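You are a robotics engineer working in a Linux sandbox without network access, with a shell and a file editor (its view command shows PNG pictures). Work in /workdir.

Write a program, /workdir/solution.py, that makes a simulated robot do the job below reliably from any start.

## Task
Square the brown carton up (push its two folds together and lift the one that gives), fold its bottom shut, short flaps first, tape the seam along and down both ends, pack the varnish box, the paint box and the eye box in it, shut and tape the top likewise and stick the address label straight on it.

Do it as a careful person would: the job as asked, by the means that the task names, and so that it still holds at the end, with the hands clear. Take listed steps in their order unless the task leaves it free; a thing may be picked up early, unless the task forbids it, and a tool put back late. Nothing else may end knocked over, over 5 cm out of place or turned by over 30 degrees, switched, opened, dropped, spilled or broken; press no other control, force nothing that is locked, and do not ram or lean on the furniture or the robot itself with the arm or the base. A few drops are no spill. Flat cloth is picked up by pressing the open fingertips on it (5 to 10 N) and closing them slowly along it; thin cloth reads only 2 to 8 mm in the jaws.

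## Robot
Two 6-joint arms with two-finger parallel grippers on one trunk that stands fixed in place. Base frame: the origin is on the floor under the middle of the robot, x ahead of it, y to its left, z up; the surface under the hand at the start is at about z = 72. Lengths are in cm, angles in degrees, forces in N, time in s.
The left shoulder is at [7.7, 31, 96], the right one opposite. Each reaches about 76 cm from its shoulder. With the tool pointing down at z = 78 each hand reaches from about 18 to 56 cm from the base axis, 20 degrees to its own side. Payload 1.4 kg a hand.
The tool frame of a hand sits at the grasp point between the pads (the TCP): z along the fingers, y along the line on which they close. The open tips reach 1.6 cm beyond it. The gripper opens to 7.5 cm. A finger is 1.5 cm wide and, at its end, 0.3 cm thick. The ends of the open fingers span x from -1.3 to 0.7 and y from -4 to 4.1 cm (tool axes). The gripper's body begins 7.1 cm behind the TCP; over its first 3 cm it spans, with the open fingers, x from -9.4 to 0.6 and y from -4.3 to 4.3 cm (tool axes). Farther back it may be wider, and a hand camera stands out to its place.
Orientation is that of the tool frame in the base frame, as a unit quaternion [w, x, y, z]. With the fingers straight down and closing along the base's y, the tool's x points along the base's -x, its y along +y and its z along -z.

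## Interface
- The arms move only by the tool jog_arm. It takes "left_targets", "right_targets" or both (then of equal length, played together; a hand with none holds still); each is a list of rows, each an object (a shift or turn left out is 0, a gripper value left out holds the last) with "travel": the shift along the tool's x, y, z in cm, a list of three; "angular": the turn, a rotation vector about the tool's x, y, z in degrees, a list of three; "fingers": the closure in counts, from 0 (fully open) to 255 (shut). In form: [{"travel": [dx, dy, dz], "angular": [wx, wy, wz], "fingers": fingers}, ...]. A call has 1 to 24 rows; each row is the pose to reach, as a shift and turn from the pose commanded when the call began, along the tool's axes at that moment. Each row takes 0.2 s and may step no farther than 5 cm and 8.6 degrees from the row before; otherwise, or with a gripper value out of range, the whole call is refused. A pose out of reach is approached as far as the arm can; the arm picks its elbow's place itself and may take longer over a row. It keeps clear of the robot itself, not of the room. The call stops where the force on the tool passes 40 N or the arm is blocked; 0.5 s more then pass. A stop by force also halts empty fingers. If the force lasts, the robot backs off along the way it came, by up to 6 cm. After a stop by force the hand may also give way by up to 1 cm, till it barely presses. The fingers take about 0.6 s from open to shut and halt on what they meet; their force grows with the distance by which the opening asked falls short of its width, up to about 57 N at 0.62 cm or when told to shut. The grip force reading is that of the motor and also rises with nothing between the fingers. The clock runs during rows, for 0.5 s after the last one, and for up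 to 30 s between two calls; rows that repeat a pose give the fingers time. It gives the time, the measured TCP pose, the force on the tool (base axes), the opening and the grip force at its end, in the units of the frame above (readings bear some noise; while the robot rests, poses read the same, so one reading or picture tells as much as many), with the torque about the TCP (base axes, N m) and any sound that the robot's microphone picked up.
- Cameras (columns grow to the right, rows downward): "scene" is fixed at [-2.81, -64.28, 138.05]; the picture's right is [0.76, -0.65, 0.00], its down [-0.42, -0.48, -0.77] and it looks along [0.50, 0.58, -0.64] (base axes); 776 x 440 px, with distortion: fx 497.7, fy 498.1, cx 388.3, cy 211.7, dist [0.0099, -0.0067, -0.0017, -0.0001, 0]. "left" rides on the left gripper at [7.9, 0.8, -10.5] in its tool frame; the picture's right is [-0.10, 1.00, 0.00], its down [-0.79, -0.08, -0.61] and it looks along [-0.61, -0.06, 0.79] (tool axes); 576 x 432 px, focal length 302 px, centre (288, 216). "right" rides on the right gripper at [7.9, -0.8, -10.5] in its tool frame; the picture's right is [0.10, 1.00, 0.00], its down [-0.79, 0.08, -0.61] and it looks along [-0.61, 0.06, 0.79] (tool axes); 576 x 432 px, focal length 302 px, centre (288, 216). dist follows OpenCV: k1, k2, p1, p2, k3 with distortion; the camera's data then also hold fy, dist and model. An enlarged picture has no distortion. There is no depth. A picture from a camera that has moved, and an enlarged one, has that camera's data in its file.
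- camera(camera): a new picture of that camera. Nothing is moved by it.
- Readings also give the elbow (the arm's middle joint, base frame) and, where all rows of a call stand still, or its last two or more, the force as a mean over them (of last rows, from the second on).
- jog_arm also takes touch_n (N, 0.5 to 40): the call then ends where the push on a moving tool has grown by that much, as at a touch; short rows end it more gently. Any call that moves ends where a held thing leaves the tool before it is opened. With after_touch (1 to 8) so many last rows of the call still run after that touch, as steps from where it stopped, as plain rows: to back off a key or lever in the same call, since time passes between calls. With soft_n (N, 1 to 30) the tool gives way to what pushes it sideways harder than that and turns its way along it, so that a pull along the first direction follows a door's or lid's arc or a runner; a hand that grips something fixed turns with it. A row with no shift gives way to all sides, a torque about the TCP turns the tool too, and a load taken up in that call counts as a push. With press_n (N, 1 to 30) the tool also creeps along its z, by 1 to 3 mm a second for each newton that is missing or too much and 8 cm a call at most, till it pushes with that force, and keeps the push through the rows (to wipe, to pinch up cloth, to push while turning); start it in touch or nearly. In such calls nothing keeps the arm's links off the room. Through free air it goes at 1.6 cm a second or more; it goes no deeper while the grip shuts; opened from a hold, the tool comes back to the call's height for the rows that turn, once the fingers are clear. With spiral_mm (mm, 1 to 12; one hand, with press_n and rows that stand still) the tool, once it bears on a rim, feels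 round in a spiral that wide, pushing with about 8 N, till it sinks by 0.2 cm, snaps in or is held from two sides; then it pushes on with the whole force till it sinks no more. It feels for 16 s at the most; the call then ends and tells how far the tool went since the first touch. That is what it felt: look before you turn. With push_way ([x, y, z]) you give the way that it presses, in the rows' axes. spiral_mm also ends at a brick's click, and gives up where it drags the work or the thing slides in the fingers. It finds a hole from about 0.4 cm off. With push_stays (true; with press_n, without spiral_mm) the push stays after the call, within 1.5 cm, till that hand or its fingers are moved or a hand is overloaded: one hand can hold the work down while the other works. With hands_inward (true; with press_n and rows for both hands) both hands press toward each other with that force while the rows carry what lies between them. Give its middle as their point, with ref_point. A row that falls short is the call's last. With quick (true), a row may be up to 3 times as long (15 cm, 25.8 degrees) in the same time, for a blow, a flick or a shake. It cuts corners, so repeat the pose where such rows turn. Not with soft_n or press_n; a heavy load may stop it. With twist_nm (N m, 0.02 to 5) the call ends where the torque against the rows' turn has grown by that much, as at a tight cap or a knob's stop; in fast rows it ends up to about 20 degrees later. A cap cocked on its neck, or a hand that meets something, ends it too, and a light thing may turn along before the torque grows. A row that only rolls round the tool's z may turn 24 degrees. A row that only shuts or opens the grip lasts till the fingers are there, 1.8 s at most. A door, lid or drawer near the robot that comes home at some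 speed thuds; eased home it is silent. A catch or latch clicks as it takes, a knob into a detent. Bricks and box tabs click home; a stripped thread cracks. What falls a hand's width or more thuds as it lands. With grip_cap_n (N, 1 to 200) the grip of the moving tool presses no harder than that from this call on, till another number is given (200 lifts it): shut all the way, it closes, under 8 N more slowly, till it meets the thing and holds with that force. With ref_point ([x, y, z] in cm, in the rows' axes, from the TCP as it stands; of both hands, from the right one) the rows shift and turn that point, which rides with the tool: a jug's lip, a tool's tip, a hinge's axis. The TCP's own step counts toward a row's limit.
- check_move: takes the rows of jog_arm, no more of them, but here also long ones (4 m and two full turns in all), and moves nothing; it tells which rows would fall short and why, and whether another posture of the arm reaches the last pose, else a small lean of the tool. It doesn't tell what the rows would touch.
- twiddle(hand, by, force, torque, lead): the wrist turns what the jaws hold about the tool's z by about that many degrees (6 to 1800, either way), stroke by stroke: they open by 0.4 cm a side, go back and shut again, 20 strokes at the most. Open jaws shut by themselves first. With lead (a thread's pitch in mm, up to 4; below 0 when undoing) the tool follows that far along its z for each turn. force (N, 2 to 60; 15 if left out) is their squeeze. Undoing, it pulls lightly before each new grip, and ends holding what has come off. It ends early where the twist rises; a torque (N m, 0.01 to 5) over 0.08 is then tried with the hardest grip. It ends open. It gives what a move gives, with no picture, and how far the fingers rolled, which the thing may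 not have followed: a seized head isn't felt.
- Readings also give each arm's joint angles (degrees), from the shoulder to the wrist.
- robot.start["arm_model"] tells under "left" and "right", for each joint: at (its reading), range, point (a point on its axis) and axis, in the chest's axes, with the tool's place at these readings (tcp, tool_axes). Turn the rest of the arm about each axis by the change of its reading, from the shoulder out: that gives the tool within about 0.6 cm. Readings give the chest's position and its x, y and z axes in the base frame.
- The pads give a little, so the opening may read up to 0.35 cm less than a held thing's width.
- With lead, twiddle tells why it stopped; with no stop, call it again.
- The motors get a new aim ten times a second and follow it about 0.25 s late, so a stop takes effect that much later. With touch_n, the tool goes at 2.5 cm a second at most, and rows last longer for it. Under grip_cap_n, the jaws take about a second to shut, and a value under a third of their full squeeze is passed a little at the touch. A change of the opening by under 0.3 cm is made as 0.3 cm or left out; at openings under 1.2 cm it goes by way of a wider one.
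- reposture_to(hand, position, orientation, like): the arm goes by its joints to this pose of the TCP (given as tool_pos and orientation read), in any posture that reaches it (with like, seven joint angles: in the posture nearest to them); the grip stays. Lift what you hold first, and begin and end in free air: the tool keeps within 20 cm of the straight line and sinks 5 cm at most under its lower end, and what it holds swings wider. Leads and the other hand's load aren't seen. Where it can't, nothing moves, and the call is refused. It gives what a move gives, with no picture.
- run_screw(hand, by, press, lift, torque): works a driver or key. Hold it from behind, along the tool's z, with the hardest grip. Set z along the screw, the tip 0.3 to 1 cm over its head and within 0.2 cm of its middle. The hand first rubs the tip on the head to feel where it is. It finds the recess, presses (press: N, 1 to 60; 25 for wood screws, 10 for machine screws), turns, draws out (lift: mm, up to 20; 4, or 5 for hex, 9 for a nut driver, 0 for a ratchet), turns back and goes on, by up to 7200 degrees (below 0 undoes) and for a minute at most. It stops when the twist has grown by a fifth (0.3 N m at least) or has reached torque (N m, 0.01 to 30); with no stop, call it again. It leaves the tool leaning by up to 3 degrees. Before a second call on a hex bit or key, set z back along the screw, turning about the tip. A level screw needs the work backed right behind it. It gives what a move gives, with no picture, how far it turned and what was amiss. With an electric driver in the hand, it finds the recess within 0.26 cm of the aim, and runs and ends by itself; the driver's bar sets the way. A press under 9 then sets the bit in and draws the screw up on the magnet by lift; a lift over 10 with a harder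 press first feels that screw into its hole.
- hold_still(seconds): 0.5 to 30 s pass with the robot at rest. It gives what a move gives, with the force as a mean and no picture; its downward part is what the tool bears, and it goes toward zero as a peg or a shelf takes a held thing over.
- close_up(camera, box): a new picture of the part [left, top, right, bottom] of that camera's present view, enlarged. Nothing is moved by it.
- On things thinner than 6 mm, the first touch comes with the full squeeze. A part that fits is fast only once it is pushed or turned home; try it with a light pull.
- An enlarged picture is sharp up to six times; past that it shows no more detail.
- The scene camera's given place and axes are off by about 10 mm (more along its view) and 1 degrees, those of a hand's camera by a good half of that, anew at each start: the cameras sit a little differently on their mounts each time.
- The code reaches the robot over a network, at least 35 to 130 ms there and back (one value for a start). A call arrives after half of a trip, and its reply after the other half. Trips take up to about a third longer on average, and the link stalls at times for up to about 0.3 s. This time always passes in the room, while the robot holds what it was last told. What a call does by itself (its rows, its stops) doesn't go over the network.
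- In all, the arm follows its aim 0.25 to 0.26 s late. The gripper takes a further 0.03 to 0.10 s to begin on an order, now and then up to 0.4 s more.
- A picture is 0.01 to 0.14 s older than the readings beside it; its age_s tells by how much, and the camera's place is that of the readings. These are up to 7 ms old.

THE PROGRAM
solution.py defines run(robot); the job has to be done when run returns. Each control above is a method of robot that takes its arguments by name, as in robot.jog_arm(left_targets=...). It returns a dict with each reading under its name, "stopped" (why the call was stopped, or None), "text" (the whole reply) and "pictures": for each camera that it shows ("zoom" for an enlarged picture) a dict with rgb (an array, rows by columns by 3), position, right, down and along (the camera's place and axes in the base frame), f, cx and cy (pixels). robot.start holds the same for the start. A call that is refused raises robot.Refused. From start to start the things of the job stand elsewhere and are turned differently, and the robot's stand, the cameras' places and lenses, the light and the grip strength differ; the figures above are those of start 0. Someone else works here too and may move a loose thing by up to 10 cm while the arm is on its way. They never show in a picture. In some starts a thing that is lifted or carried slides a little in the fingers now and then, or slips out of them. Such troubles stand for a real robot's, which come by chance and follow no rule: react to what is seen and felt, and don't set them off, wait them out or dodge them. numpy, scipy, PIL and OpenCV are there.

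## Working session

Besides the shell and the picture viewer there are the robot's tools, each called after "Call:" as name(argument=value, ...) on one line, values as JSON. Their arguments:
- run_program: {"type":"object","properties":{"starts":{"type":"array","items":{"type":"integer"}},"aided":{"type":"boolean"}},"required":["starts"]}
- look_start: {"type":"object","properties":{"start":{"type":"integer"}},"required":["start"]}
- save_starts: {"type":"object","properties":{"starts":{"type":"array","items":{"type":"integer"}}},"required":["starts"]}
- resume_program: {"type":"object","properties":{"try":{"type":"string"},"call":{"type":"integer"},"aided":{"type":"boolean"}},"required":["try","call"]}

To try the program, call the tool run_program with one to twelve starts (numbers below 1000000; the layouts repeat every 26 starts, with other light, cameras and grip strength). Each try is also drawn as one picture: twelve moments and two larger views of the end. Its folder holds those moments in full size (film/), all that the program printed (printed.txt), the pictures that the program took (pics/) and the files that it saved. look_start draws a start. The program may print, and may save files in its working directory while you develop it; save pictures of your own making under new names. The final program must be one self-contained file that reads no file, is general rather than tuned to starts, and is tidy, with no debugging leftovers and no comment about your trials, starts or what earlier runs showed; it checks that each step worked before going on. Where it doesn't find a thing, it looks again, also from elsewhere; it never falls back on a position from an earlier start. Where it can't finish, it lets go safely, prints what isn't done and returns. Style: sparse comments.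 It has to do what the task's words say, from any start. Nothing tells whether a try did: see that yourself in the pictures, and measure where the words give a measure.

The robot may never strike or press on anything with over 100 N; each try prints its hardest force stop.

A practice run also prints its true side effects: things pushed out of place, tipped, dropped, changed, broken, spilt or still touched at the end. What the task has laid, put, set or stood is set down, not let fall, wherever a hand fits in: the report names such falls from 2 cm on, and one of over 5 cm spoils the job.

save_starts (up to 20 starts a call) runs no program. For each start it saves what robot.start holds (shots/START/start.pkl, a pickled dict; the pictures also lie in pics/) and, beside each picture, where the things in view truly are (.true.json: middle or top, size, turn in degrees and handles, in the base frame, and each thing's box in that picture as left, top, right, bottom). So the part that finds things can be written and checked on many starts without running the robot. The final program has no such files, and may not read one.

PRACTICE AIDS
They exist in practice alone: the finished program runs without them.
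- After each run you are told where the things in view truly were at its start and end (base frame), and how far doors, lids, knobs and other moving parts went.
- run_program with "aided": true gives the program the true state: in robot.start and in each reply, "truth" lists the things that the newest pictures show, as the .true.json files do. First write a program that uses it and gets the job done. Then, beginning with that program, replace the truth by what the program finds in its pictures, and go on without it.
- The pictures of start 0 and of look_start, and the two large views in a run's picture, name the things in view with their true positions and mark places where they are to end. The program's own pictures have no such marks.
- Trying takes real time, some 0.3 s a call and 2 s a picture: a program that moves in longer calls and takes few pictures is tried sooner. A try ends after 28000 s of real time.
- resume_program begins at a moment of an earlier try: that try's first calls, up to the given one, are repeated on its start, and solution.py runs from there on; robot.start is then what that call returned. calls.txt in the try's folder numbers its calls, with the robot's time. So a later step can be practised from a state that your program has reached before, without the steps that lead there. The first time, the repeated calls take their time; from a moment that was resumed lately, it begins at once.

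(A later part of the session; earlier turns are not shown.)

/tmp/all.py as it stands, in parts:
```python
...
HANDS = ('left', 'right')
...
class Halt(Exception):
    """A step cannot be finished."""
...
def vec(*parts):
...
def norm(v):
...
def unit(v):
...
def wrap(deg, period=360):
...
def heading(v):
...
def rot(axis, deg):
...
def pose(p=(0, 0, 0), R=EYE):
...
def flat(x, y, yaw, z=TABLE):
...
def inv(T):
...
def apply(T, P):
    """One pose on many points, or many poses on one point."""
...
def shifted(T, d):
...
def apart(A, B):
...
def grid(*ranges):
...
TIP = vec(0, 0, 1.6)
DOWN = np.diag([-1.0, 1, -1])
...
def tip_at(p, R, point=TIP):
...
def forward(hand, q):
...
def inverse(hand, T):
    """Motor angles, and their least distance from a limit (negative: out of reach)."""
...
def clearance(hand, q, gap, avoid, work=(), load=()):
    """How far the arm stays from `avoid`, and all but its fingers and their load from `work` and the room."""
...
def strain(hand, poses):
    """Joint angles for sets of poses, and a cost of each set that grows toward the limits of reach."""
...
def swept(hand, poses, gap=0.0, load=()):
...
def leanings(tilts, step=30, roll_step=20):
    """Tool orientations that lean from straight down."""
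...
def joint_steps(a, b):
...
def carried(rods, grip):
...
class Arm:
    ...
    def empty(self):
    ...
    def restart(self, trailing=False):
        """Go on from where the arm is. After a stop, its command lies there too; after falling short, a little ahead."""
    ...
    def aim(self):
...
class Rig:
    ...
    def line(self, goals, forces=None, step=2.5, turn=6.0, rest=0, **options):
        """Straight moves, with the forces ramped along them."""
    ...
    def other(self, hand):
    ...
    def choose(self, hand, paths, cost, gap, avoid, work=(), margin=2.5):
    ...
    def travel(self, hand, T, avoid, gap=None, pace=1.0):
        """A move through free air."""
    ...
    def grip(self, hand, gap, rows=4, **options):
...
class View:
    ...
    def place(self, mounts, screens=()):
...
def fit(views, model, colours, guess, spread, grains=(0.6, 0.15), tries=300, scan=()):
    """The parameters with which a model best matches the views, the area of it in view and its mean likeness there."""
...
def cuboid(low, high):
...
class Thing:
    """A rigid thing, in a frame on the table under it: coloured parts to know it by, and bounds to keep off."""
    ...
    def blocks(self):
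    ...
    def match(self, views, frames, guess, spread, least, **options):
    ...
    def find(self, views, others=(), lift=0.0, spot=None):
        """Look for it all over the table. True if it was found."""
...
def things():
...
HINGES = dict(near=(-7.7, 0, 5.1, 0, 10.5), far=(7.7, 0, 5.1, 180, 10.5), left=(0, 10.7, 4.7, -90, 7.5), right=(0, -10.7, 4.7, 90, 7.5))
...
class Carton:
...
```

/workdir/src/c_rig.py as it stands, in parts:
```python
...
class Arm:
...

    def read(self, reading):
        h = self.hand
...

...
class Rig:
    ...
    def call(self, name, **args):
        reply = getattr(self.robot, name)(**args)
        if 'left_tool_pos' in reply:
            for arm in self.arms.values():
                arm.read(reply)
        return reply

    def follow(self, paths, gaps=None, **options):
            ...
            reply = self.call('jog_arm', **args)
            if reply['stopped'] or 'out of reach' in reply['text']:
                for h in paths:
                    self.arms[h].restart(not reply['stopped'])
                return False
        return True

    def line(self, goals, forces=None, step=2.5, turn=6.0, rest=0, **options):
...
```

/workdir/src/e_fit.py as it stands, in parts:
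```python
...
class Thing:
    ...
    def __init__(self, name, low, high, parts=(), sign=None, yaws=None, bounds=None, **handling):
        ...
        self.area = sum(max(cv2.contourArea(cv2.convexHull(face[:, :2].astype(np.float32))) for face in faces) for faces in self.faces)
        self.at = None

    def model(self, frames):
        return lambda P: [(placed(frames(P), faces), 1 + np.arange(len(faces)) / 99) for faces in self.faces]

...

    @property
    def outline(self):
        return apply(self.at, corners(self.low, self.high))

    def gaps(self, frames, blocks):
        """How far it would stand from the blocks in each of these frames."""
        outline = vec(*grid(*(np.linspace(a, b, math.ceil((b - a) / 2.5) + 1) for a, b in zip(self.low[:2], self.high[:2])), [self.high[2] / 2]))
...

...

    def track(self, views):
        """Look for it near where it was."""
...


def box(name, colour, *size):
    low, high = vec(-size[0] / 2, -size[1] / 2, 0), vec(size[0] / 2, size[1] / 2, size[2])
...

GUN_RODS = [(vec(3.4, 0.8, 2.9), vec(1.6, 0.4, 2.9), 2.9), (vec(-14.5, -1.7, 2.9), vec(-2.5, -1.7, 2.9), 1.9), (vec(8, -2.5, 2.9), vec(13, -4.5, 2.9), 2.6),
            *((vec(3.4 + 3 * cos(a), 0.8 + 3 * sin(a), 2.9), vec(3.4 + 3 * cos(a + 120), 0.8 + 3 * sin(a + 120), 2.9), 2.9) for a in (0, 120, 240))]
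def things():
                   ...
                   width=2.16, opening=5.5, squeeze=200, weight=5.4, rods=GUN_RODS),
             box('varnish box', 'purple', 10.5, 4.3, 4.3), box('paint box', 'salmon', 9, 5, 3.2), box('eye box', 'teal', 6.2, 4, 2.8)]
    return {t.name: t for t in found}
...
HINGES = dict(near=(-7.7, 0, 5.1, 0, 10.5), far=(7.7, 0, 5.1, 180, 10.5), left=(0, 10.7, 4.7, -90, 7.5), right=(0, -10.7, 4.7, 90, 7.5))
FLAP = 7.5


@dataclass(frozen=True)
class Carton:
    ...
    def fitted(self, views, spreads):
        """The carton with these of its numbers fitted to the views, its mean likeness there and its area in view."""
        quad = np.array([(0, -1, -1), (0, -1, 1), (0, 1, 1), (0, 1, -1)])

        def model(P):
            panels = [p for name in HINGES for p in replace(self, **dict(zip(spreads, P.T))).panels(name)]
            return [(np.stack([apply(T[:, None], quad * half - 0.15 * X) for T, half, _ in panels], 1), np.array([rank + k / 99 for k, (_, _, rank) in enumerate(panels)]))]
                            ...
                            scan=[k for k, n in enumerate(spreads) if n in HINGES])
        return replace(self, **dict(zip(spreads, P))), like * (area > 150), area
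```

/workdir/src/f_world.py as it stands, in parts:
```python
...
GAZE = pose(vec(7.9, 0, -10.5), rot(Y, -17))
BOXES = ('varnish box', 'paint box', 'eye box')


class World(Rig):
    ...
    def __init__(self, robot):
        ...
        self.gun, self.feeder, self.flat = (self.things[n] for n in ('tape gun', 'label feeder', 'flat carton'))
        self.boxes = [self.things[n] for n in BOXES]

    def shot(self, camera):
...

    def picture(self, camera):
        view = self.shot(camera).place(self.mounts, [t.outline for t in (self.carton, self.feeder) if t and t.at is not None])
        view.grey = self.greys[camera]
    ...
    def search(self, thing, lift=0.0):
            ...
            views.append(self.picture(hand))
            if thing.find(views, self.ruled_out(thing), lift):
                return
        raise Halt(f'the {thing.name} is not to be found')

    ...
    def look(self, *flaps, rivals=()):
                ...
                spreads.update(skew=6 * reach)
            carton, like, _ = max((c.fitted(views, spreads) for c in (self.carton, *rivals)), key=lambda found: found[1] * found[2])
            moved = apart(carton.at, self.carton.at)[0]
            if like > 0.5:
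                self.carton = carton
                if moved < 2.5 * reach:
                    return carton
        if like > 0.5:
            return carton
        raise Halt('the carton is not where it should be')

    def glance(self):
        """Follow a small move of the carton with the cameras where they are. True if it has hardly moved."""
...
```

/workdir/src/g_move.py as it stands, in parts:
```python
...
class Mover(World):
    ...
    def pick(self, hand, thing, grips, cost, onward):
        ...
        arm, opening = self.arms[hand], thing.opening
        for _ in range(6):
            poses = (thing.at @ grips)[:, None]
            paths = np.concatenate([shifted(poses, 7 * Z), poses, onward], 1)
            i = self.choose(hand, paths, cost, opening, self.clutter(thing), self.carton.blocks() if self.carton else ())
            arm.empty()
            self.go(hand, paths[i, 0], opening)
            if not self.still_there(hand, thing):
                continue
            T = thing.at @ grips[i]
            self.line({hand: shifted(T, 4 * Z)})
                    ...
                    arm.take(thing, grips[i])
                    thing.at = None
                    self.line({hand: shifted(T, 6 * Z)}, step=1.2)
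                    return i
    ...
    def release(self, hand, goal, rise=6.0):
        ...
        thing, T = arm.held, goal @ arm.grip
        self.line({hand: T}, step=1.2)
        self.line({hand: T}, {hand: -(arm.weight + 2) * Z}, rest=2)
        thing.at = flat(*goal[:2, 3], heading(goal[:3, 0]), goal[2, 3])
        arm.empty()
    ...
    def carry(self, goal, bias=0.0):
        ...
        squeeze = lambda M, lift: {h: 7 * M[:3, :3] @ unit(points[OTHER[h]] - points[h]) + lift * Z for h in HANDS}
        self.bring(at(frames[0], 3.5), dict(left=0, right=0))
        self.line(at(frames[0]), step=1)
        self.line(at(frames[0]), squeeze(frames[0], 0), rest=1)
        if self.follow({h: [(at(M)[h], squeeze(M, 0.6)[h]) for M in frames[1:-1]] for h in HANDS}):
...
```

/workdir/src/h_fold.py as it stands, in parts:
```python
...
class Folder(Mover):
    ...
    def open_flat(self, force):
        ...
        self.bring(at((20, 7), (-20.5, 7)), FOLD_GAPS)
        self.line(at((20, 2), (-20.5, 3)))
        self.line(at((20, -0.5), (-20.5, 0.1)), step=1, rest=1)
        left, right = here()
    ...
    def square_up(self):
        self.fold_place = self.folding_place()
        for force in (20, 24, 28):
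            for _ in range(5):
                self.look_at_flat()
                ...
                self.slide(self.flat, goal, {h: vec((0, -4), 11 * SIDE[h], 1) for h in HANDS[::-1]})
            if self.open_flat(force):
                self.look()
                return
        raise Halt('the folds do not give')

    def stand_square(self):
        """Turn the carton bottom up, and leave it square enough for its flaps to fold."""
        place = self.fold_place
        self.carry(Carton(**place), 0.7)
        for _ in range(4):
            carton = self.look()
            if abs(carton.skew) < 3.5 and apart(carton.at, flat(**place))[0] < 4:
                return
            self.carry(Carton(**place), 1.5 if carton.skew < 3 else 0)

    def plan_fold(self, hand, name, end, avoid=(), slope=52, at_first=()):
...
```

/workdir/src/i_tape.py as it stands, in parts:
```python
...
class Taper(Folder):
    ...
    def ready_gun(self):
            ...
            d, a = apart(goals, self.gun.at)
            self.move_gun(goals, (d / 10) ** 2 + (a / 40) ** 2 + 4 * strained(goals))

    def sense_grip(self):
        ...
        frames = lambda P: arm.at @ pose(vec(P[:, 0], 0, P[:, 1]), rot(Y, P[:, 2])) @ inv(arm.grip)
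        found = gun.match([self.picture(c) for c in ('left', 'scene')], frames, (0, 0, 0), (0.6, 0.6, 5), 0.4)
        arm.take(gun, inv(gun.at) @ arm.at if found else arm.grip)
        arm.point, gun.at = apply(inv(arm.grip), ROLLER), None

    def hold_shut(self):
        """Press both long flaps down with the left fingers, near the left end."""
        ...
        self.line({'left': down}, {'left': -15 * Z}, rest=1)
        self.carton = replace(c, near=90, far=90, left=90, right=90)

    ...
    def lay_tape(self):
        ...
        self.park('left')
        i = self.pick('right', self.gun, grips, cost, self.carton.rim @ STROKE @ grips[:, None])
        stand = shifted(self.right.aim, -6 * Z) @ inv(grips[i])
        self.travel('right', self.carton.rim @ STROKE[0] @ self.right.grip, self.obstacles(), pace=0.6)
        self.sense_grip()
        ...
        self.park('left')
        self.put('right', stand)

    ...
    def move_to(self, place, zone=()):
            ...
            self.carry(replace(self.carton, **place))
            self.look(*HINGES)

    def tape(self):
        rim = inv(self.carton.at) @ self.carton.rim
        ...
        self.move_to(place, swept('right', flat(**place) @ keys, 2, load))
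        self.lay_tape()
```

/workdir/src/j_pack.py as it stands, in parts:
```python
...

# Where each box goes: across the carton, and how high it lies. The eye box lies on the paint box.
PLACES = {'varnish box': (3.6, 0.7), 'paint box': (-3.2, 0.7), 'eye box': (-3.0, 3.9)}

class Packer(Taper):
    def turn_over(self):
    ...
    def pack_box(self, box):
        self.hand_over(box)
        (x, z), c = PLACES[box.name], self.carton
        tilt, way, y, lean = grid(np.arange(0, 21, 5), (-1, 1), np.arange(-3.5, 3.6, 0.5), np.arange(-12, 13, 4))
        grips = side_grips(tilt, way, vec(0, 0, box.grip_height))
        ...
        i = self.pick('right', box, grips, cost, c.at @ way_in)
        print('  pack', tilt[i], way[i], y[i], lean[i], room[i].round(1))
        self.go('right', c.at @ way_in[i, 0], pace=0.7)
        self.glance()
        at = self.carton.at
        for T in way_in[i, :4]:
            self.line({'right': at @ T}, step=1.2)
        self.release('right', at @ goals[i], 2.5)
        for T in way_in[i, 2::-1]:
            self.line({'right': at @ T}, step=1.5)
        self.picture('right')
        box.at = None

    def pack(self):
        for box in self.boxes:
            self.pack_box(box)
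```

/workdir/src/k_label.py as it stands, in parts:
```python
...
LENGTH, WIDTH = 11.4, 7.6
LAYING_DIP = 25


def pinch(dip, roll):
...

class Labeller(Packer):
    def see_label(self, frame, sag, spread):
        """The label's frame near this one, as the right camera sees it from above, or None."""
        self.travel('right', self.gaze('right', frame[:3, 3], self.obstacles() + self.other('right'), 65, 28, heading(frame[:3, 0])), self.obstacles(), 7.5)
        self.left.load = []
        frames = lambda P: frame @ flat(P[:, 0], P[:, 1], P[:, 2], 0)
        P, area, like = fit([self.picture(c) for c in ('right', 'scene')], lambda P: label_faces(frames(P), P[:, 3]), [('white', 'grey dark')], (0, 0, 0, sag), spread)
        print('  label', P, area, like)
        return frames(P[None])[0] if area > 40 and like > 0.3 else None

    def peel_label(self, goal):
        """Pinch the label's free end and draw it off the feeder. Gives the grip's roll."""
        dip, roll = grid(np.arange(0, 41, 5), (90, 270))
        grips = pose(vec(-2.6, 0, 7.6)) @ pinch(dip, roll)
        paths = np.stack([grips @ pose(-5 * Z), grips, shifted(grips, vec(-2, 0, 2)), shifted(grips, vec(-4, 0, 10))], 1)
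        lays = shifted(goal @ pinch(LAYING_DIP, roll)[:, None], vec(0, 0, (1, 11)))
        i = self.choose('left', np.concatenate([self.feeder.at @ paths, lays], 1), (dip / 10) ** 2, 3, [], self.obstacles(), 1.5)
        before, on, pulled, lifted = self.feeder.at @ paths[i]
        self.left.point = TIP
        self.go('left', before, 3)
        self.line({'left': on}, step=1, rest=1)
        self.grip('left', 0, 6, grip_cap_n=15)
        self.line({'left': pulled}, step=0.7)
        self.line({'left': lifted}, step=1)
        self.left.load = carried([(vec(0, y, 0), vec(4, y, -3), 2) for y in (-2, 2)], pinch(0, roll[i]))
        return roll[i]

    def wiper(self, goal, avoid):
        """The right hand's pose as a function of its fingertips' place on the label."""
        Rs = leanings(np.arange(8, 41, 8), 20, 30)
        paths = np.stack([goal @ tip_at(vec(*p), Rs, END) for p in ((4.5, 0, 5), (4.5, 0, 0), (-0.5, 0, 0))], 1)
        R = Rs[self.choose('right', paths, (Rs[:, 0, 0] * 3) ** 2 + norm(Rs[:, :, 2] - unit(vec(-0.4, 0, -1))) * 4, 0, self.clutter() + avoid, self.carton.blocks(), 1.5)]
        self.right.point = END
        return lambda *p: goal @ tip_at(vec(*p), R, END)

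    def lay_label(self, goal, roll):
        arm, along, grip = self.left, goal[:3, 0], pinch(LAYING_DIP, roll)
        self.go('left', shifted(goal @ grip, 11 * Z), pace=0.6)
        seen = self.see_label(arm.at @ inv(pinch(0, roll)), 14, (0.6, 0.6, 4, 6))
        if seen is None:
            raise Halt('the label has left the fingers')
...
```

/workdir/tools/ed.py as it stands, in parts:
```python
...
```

View /tmp/m.png

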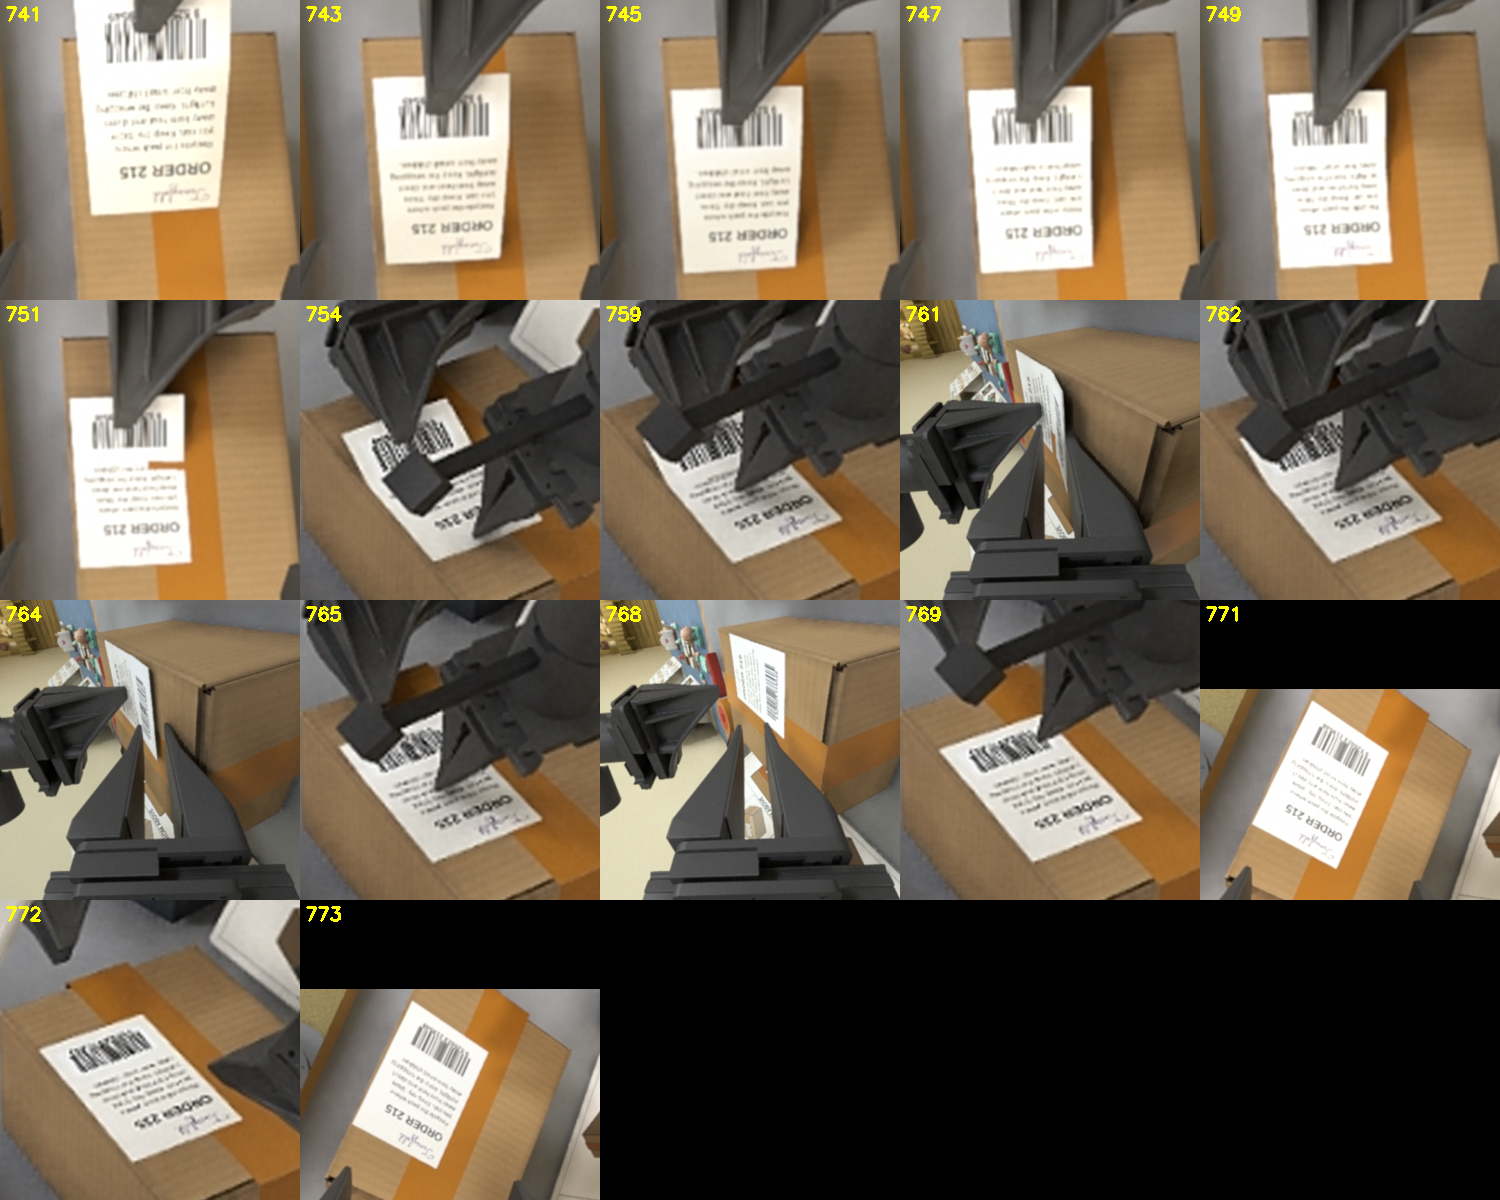

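```bash
cd /workdir
PYTHONPATH=tools python3 - <<'E'
from ed import *
# slips and refusals
sub('c','''        reply = getattr(self.robot, name)(**args)
        if 'left_tool_pos' in reply:''','''        try:
            reply = getattr(self.robot, name)(**args)
        except self.robot.Refused as why:
            raise Halt(f'the robot refused: {why}') from why
        if 'left_tool_pos' in reply:''')
sub('c','''            if reply['stopped'] or 'out of reach' in reply['text']:
                for h in paths:
                    self.arms[h].restart(not reply['stopped'])
                return False
        return True
''','''            stopped = reply['stopped'] or 'out of reach' in reply['text']
            if stopped:
                for h in paths:
                    self.arms[h].restart(not reply['stopped'])
            for arm in self.arms.values():
                arm.check_hold()
            if stopped:
                return False
        return True
''')
sub('c','''    def read(self, reading):''','''    def check_hold(self):
        thing = self.held
        if thing and self.gap < thing.width - 0.9:
            self.empty()
            raise Halt(f'the {thing.name} has slipped out of the fingers')

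    def read(self, reading):''')
# things
sub('e','''        self.at = None

    def model(''','''        self.at = self.taken_from = None

    def model(''')
cut('e','def box(name','GUN_RODS =','''BOXES = {'varnish box': ('purple', 10.5, 4.3, 4.3), 'paint box': ('salmon', 9, 5, 3.2), 'eye box': ('teal', 6.2, 4, 2.8)}


def make_box(name, on_edge=False):
    colour, length, width, height = BOXES[name]
    if on_edge:
        width, height = height, width
    low, high = vec(-length / 2, -width / 2, 0), vec(length / 2, width / 2, height)
    rods = [(vec(1.5 - length / 2, 0, height / 2), vec(length / 2 - 1.5, 0, height / 2), width / 2 + 0.3)]
    return Thing(name, low, high, [(cuboid(low, high), colour, 'white wall')], (0, (0, 0, height * 0.7), 2), (0, 90),
                 width=width, opening=width + 2.4, grip_height=max(2.6, height - 1.1), squeeze=10, weight=0.5, rods=rods)


''')
sub('e',"""             box('varnish box', 'purple', 10.5, 4.3, 4.3), box('paint box', 'salmon', 9, 5, 3.2), box('eye box', 'teal', 6.2, 4, 2.8)]""","""             *map(make_box, BOXES)]""")
sub('e','''    def track(self, views):''','''    def find_any_way_up(self, views, others, lift):
        """Like find, but a box that has fallen may also lie on its edge."""
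        if self.name not in BOXES or self.taken_from is None:
            return self.find(views, others, lift)
        found = [b for b in (make_box(self.name), make_box(self.name, True)) if b.find(views, others)]
        if found:
            vars(self).update(vars(max(found, key=lambda b: np.prod(b.quality))))
        return bool(found)

    def track(self, views):''')
sub('e','''        return replace(self, **dict(zip(spreads, P))), like * (area > 150), area''','''        return replace(self, **dict(zip(spreads, P))), like, area''')
sub('e','''            panels = [p for name in HINGES for p in replace(self, **dict(zip(spreads, P.T))).panels(name)]''','''            panels = [p for name in HINGES for p in varied(P.T).panels(name)]''')
sub('e','''        quad = np.array([(0, -1, -1), (0, -1, 1), (0, 1, 1), (0, 1, -1)])
''','''        quad = np.array([(0, -1, -1), (0, -1, 1), (0, 1, 1), (0, 1, -1)])
        varied = lambda values: replace(self, **{n: np.minimum(v, MOST_FOLDED.get(n, np.inf)) for n, v in zip(spreads, values)})
''')
sub('e','''        return replace(self, **dict(zip(spreads, P))), like, area''','''        carton = varied(P)
        return carton.closed if min(carton.near, carton.far) > 72 else carton, like, area''')
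sub('e','''FLAP = 7.5
''','''FLAP = 7.5
MOST_FOLDED = dict(near=90, far=90, left=100, right=100)
''')
sub('e','''    @property
    def rim(self):''','''    @property
    def closed(self):
        return replace(self, **dict.fromkeys(HINGES, 90))

    @property
    def rim(self):''')
sub('f',"""BOXES = ('varnish box', 'paint box', 'eye box')
""",'')
sub('f','''        self.boxes = [self.things[n] for n in BOXES]
''','''        self.boxes, self.packed = [self.things[n] for n in BOXES], []
''')
sub('f','''    def picture(self, camera):
        view = self.shot(camera).place(self.mounts, [t.outline for t in (self.carton, self.feeder) if t and t.at is not None])''','''    def picture(self, camera, screened=True):
        view = self.shot(camera).place(self.mounts, [t.outline for t in (self.carton, self.feeder) if screened and t and t.at is not None])''')
sub('f','''            if thing.find(views, self.ruled_out(thing), lift):
                return
        raise''','''            if thing.find_any_way_up(views, self.ruled_out(thing), lift):
                return
        raise''')
sub('f','''            carton, like, _ = max((c.fitted(views, spreads) for c in (self.carton, *rivals)), key=lambda found: found[1] * found[2])
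            moved = apart(carton.at, self.carton.at)[0]
            if like > 0.5:
                self.carton = carton
                if moved < 2.5 * reach:
                    return carton
        if like > 0.5:
            return carton
''','''            carton, like, area = max((c.fitted(views, spreads) for c in (self.carton, *rivals)), key=lambda found: found[1] * found[2])
            if like > 0.5 and area > 150:
                moved, self.carton = apart(carton.at, self.carton.at)[0], carton
                if moved < 2.5 * reach or reach > 3:
                    return carton
''')
cut('f','    def glance(',None,'''    def glance(self, views=None):
        """Make sure, with the cameras where they are, that the carton has not been moved. Gives its frame as they see it."""
        carton, like, area = self.carton.fitted(views or [self.picture(c) for c in (*HANDS, 'scene')], dict(x=2, y=2, yaw=4))
        if area < 150:
            return self.carton.at
        if like < 0.45 or norm(vec(*apart(self.carton.at, carton.at)) / (2, 8)) > 1:
            raise Halt('the carton has been moved')
        return carton.at
''')
sub('g','''                    thing.at = None
                    self.line''','''                    thing.at, thing.taken_from = None, thing.at
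                    self.line''')
sub('g','''        self.line({hand: T}, step=1.2)
        self.line({hand: T}, {hand: -(arm.weight + 2) * Z}, rest=2)
''','''        self.line({hand: shifted(T, 1.2 * Z)}, step=1.2, rest=1)
        for _ in range(4):
            self.line({hand: shifted(arm.aim, (max(T[2, 3], arm.at[2, 3] - 1.3) - arm.aim[2, 3]) * Z)}, {hand: -(arm.weight + 1.5) * Z}, step=0.7, rest=2)
            if arm.aim[2, 3] < max(T[2, 3] + 0.1, arm.at[2, 3] - 0.6):
                break
        T = shifted(T, max(arm.at[2, 3] - T[2, 3] - 0.3, 0) * Z)
''')
sub('g','''        self.bring(at(frames[0], 3.5), dict(left=0, right=0))
''','''        self.bring(at(frames[0], 3.5), dict(left=0, right=0))
        self.glance()
''')
sub('h','''        self.line(at((20, 2), (-20.5, 3)))
''','''        if not self.flat.track([self.picture(c) for c in (*HANDS, 'scene')]) or apart(self.flat.at, K)[0] > 1.3:
            raise Halt('the flat carton has been moved')
        self.flat.at = K
        self.line(at((20, 2), (-20.5, 3)))
''')
sub('h','''        self.fold_place = self.folding_place()
        for force in (20, 24, 28):
''','''        self.fold_place = self.folding_place()
        for force in () if self.carton else (20, 24, 28):
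''')
sub('h','''            if self.open_flat(force):
                self.look()
                return
        raise Halt('the folds do not give')
''','''            if self.open_flat(force):
                break
        if not self.carton:
            raise Halt('the folds do not give')
        self.look()
''')
sub('h','''        self.carry(Carton(**place), 0.7)
        for _ in range(4):
            carton = self.look()
            if abs(carton.skew) < 3.5 and apart(carton.at, flat(**place))[0] < 4:
                return
            self.carry(Carton(**place), 1.5 if carton.skew < 3 else 0)
''','''        for _ in range(6):
            c = self.carton
            if not c.lying and abs(c.skew) < 3.5 and apart(c.at, flat(**place))[0] < 4:
                return
            self.carry(Carton(**place), 0.7 if c.lying else 1.5 * (c.skew < 3))
            self.look(rivals=[c] * c.lying)
        if self.carton.lying or abs(self.carton.skew) > 6:
            raise Halt('the carton does not stand square')
''')
# taping
sub('i','''        found = gun.match([self.picture(c) for c in ('left', 'scene')], frames, (0, 0, 0), (0.6, 0.6, 5), 0.4)
''','''        views = [self.picture(c) for c in ('left', 'scene')]
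        found = gun.match(views, frames, (0, 0, 0), (0.6, 0.6, 5), 0.4)
''')
sub('i','''        arm.point, gun.at = apply(inv(arm.grip), ROLLER), None
''','''        arm.point, gun.at = apply(inv(arm.grip), ROLLER), None
        self.glance(views)
''')
sub('i','''self.carton = replace(c, near=90, far=90, left=90, right=90)''','self.carton = c.closed')
sub('i','''        i = self.pick('right', self.gun, grips, cost, self.carton.rim @ STROKE @ grips[:, None])
        stand = shifted(self.right.aim, -6 * Z) @ inv(grips[i])
''','''        self.pick('right', self.gun, grips, cost, self.carton.rim @ STROKE @ grips[:, None])
''')
sub('i',"self.put('right', stand)","self.put('right', self.gun.taken_from)")
sub('i','''        self.move_gun(goals, (d / 10)''','''        self.move_gun(goals, (d / 10)''')
sub('i','''            self.look(*HINGES)

''','''            self.look(*HINGES)

''')
sub('i','''        self.lay_tape()
''','''        self.lay_tape()

    def seal(self):
        """Shut and tape the upper flaps, again if any of the seam shows bare."""
        for _ in range(3):
            if self.carton != self.carton.closed:
                self.shut(self.fold_place)
            self.tape()
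            self.look('near', 'far', rivals=[replace(self.carton, near=45, far=45)])
            if self.carton == self.carton.closed:
                self.move_to(self.fold_place)
                if len(self.bare_spots()) == 0:
                    return
        raise Halt('the tape does not cover the seam')

    def return_gun(self):
        home = self.gun.home
        for _ in range(3):
            if home is None or norm(vec(*apart(self.gun.at, home)) / (2.5, 12)) < 1:
                return
            dx, dy, turn = grid((-1, 0, 1), (-1, 0, 1), (-6, 0, 6))
            self.move_gun(home @ flat(dx, dy, turn, 0), norm(vec(dx, dy, turn / 6)))
            self.still_there('right', self.gun)
        raise Halt('the tape gun is not back in its place')
''')
sub('g','''                    thing.at, thing.taken_from = None, thing.at
''','''                    thing.at, thing.taken_from, thing.home = None, thing.at, thing.at if thing.home is None else thing.home
''')
sub('e','self.at = self.taken_from = None','self.at = self.taken_from = self.home = None')
# packing
cut('j','# Where each box goes','class Packer','''# Where each box goes across the carton. The eye box lies on the paint box.
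PLACES = {'varnish box': 3.6, 'paint box': -3.2, 'eye box': -3.0}


''')
sub('j','''        (x, z), c = PLACES[box.name], self.carton
''','''        x, z, c = PLACES[box.name], 0.7 + (box is self.boxes[2]) * self.boxes[1].high[2], self.carton
''')
cut('j',"        print('  pack'",None,'''        self.go('right', c.at @ way_in[i, 0], pace=0.7)
        at = self.glance()
        for T in way_in[i, :4]:
            self.line({'right': at @ T}, step=1.2)
        self.release('right', at @ goals[i], 2.5)
        box.at = None
        for T in way_in[i, 2::-1]:
            self.line({'right': at @ T}, step=1.5)
        if not self.note_if_packed(box):
            self.seek(box)

    def note_if_packed(self, box):
        frames = lambda P: self.carton.at @ flat(*P.T)
        if box.match([self.picture('right', False)], frames, (0, 0, 90, 2.5), (2.5, 3.5, 30, 1), 0.1) and box.at[2, 3] + box.high[2] < self.carton.rim[2, 3] + 0.5:
            self.packed.append(box)
        box.at = None
        return box in self.packed

    def seek(self, thing):
        """Find a thing that has got away. A box may have fallen into the carton."""
        if thing in self.boxes and self.carton and self.carton.lower:
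            self.go('right', self.gaze('right', self.carton.at[:3, 3], self.obstacles(), 90, 36), 7.5)
            if self.note_if_packed(thing):
                return
        self.search(thing)

    def pack(self):
        for box in self.boxes * 3:
            if box not in self.packed:
                self.pack_box(box)
        if len(self.packed) < 3:
            raise Halt('a box does not get into the carton')
''')
# label
cut('k','class Labeller',None,'''class Labeller(Packer):
    pinched = None  # the roll of the left hand while it holds the label

    def see_label(self, frame, sag, spread):
        """The label's frame near this one, or None, and the views from above that it is sought in."""
        self.travel('right', self.gaze('right', frame[:3, 3], self.obstacles() + self.other('right'), 65, 28, heading(frame[:3, 0])), self.obstacles(), 7.5)
        self.left.load = []
        frames, views = lambda P: frame @ flat(P[:, 0], P[:, 1], P[:, 2], 0), [self.picture(c) for c in ('right', 'scene')]
        P, area, like = fit(views, lambda P: label_faces(frames(P), P[:, 3]), [('white', 'grey dark')], (0, 0, 0, sag), spread)
        print('  label', P, area, like)
        return frames(P[None])[0] if area > 40 and like > 0.3 else None, views

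    def label_places(self):
        return self.carton.rim @ flat(vec(-3.3, 3.3), 0, -90, 0.05)

    def laying_cost(self, roll):
        """For each half of the top, the cost of laying the label there with this roll."""
        return strain('left', self.label_places()[:, None] @ shifted(pinch(LAYING_DIP, roll), LAYING))[1] + (0, 0.5)

    def peel_label(self):
        """Pinch the label's free end and draw it off the feeder."""
        dip, roll = grid(np.arange(0, 46, 5), (90, 270))
        grips = pose(vec(-2.6, 0, 7.6)) @ pinch(dip, roll)
        paths = np.stack([grips @ pose(-5 * Z), grips, shifted(grips, vec(-2, 0, 2)), shifted(grips, vec(-4, 0, 9))], 1)
        cost = (dip / 12) ** 2 + [self.laying_cost(r).min() for r in roll]
        self.left.point = TIP
        for _ in range(4):
            i = self.choose('left', self.feeder.at @ paths, cost, 3, [], self.obstacles(), 1.5)
            self.go('left', self.feeder.at @ paths[i, 0], 3)
            if self.still_there('left', self.feeder):
                break
        before, on, pulled, lifted = self.feeder.at @ paths[i]
        self.line({'left': before})
        self.line({'left': on}, step=1, rest=1)
        self.grip('left', 0, 6, grip_cap_n=15)
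        self.pinched = roll[i]
        self.line({'left': pulled}, step=0.7)
        self.line({'left': lifted}, step=1)

    def wiper(self, goal, spots, avoid):
        """The right hand's pose as a function of its fingertips' place over the label."""
        Rs = leanings(np.arange(8, 41, 8), 20, 30)
        paths = np.stack([goal @ tip_at(vec(*p), Rs, END) for p in spots], 1)
        cost = (Rs[:, 0, 0] * 3) ** 2 + 4 * norm(Rs[:, :, 2] - unit(vec(-0.4, 0, -1)))
        R = Rs[self.choose('right', paths, cost, 0, self.clutter() + avoid, self.carton.blocks(), 1.5)]
        self.right.point = END
        return lambda *p: goal @ tip_at(vec(*p), R, END)

    def lay_label(self):
        """Lay the label on the carton from its free end on, and press that down before the left hand lets go. Gives its frame."""
        arm, roll = self.left, self.pinched
        goal = self.label_places()[self.laying_cost(roll).argmin()]
        arm.load = carried([(vec(0, y, 0), vec(4, y, -3), 2) for y in (-2, 2)], pinch(0, roll))
        self.go('left', goal @ shifted(pinch(LAYING_DIP, roll), LAYING[0]), pace=0.6)
        seen, views = self.see_label(arm.at @ inv(pinch(0, roll)), 14, (0.6, 0.6, 4, 6))
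        if seen is None:
            self.pinched = None
            raise Halt('the label is not in the fingers')
        self.glance(views)
        down = pinch(LAYING_DIP, roll) @ inv(pinch(0, roll)) @ inv(seen) @ arm.at
        over = lambda *d: {'left': goal @ shifted(down, vec(*d))}
        wiper = self.wiper(goal, ((4.5, 0, 5), (4.5, 0, 0), (0, 0, 0)), swept('left', [goal @ down], 1.5))
        for d in LAYING:
            self.line(over(*d), step=0.7)
        self.pinched = None
        self.travel('right', wiper(4.5, 0, 5), self.obstacles(), 0)
        for x in (4.5, 2.2, 0):
            self.line({'right': wiper(x, 0, 1.5)}, step=1)
            self.line({'right': wiper(x, 0, 0)}, {'right': -6 * Z}, step=1, rest=2)
        self.line(over(0, 0, 1.1), gaps={'left': 1.4}, rest=3)
        self.line(over(-3.5, 0, 1.3), step=0.6)
        self.line({**over(-5, 0, 5), 'right': wiper(1, 0, 5)}, step=1)
        return goal

    def rub(self, label):
        """Rub the label down all over, while the left hand keeps the carton from sliding."""
        spot = self.carton.rim @ flat(-1.2 * apply(inv(self.carton.rim), label[:3, 3])[0], 8.5, -90, 0)
        Rs = rot(Y, np.repeat((30, 45), 2) - 90) @ DOWN @ rot(Z, (90, 270) * 2)
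        paths = np.stack([spot @ tip_at(z * Z, Rs) for z in (5, 0.2)], 1)
        above, on = paths[self.choose('left', paths, joint_steps(self.left.q, inverse('left', paths[:, 0])[0]) / 9, 0, self.clutter())]
        path = vec((4.6, -4.6, -4.6, 4.6, 4.6, -4.6), np.repeat((2.4, 0, -2.4), 2), 0)
        wiper = self.wiper(label, [path[0] + 5 * Z, *path], swept('left', [on]))
        self.bring(dict(left=above, right=wiper(*path[0] + 5 * Z)), dict(left=0, right=0))
        self.line(dict(left=on, right=wiper(*path[0])), dict(left=-10 * Z, right=-6 * Z), step=1, rest=1)
        for a, b in zip(path, path[1:]):
            push = {'right': 2 * label[:3, :3] @ unit(b - a) - 6 * Z}
            self.line({'right': wiper(*a)}, push)
            self.line({'right': wiper(*b)}, push, step=1, rest=1)
            print('   rub', b, apply(inv(label), self.right.tip))
        self.line(dict(left=on, right=wiper(*path[-1])))
        self.line(dict(left=above, right=wiper(*path[-1] + 5 * Z)), step=1.5)

    def label(self):
        if self.label_at is None:
            if self.pinched is None:
                self.peel_label()
            self.label_at = self.lay_label()
        seen = self.see_label(self.label_at, 0, (1, 1, 4, 0))[0]
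        if seen is None:
            raise Halt('the label is not to be seen on the carton')
        self.rub(seen)
        if abs(wrap(heading(seen[:3, 0]) - self.carton.yaw - 90, 180)) > 6:
            print('The label is not quite straight.')
''')
sub('k','''    pinched = None  # the roll of the left hand while it holds the label
''','''    pinched = None  # the roll of the left hand while it holds the label
    label_at = None
''')
sub('k','''LAYING_DIP = 25
''','''LAYING_DIP = 25
LAYING = np.array([(0, 0, 10), (2.2, 0, 7), (2.2, 0, 5.8), (0.9, 0, 3.8), (0.2, 0, 2), (0, 0, 0.7)])  # lets the free end stay where it lands
''')
open('src/l_job.py','w').write('''

# ----------------------------------------------------------------- the job

class Job(Labeller):
    def withdraw(self, hand):
        """Take a hand a little way out of whatever it is doing, in the direction with the most room."""
        arm = self.arms[hand]
        ways = vec(*grid((-1, 0, 1), (-1, 0, 1), (0.3, 1, 2.5)))
        q, room = inverse(hand, shifted(arm.at, unit(ways)[:, None] * vec(1.5, 3.5, 6, 9)[:, None]))
        free = np.minimum(clearance(hand, q, arm.gap, self.obstacles() + self.other(hand), load=arm.load), 4).sum(1)
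        best = np.argmax(free + unit(ways)[:, 2] - 99 * (room.min(1) < 0))
        self.line({hand: arm.at})
        if room[best].min() >= 0:
            self.line({hand: forward(hand, q[best, -1])}, step=1.5)

    def let_go(self):
        """Put down what the hands hold, and take them clear."""
        for h in HANDS:
            self.withdraw(h)
        for h, arm in self.arms.items():
            if arm.held:
                self.put(h, arm.held.taken_from)
            self.park(h)

    def recover(self):
        self.let_go()
        if self.carton:
            self.look(*HINGES)
        for thing in (self.gun, *self.boxes):
            if thing.at is None and thing.taken_from is not None and thing not in self.packed:
                self.seek(thing)

    def attempt(self, step):
        """Do a step, and after any trouble take stock and do the rest of it. Gives the trouble that stayed, if any."""
        trouble = None
        for _ in range(4):
            try:
                if trouble:
                    self.recover()
                step()
                return None
            except Halt as why:
                trouble = why
        return trouble

    def steps(self):
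        return [('find the things', self.survey), ('square the carton up', self.square_up), ('stand it bottom up', self.stand_square),
                ('shut and tape the bottom', self.seal), ('turn it over', self.turn_over), ('pack the boxes', self.pack),
                ('shut and tape the top', self.seal), ('stick the label on', self.label), ('put the tape gun back', self.return_gun)]


def run(robot):
    job = Job(robot)
    steps = job.steps()
    for k, (_, step) in enumerate(steps):
        trouble = job.attempt(step)
        if trouble:
            print(f'Not done, because {trouble}:', '; '.join(name for name, _ in steps[k:]))
            break
    trouble = job.attempt(job.let_go)
    if trouble:
        print(f'The hands are not clear, because {trouble}.')
''')
sub('f','''        self.boxes, self.packed = [self.things[n] for n in BOXES], []
''','''        self.boxes, self.packed = [self.things[n] for n in BOXES], []
        self.edge, self.side = 20, 45
''')
E
cat src/g_move.py | sed -n '/def release/,/def put/p'
```

```text
    def release(self, hand, goal, rise=6.0):
        """Lower the held thing the last bit, let go and rise."""
        arm = self.arms[hand]
        thing, T = arm.held, goal @ arm.grip
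        self.line({hand: shifted(T, 1.2 * Z)}, step=1.2, rest=1)
        for _ in range(4):
            self.line({hand: shifted(arm.aim, (max(T[2, 3], arm.at[2, 3] - 1.3) - arm.aim[2, 3]) * Z)}, {hand: -(arm.weight + 1.5) * Z}, step=0.7, rest=2)
            if arm.aim[2, 3] < max(T[2, 3] + 0.1, arm.at[2, 3] - 0.6):
                break
        T = shifted(T, max(arm.at[2, 3] - T[2, 3] - 0.3, 0) * Z)
        thing.at = flat(*goal[:2, 3], heading(goal[:3, 0]), goal[2, 3])
        arm.empty()
        self.line({hand: T}, gaps={hand: thing.width + 1.4}, rest=2)
        self.line({hand: shifted(T, rise * Z)}, step=1.5)

    def put(self, hand, goal):
```

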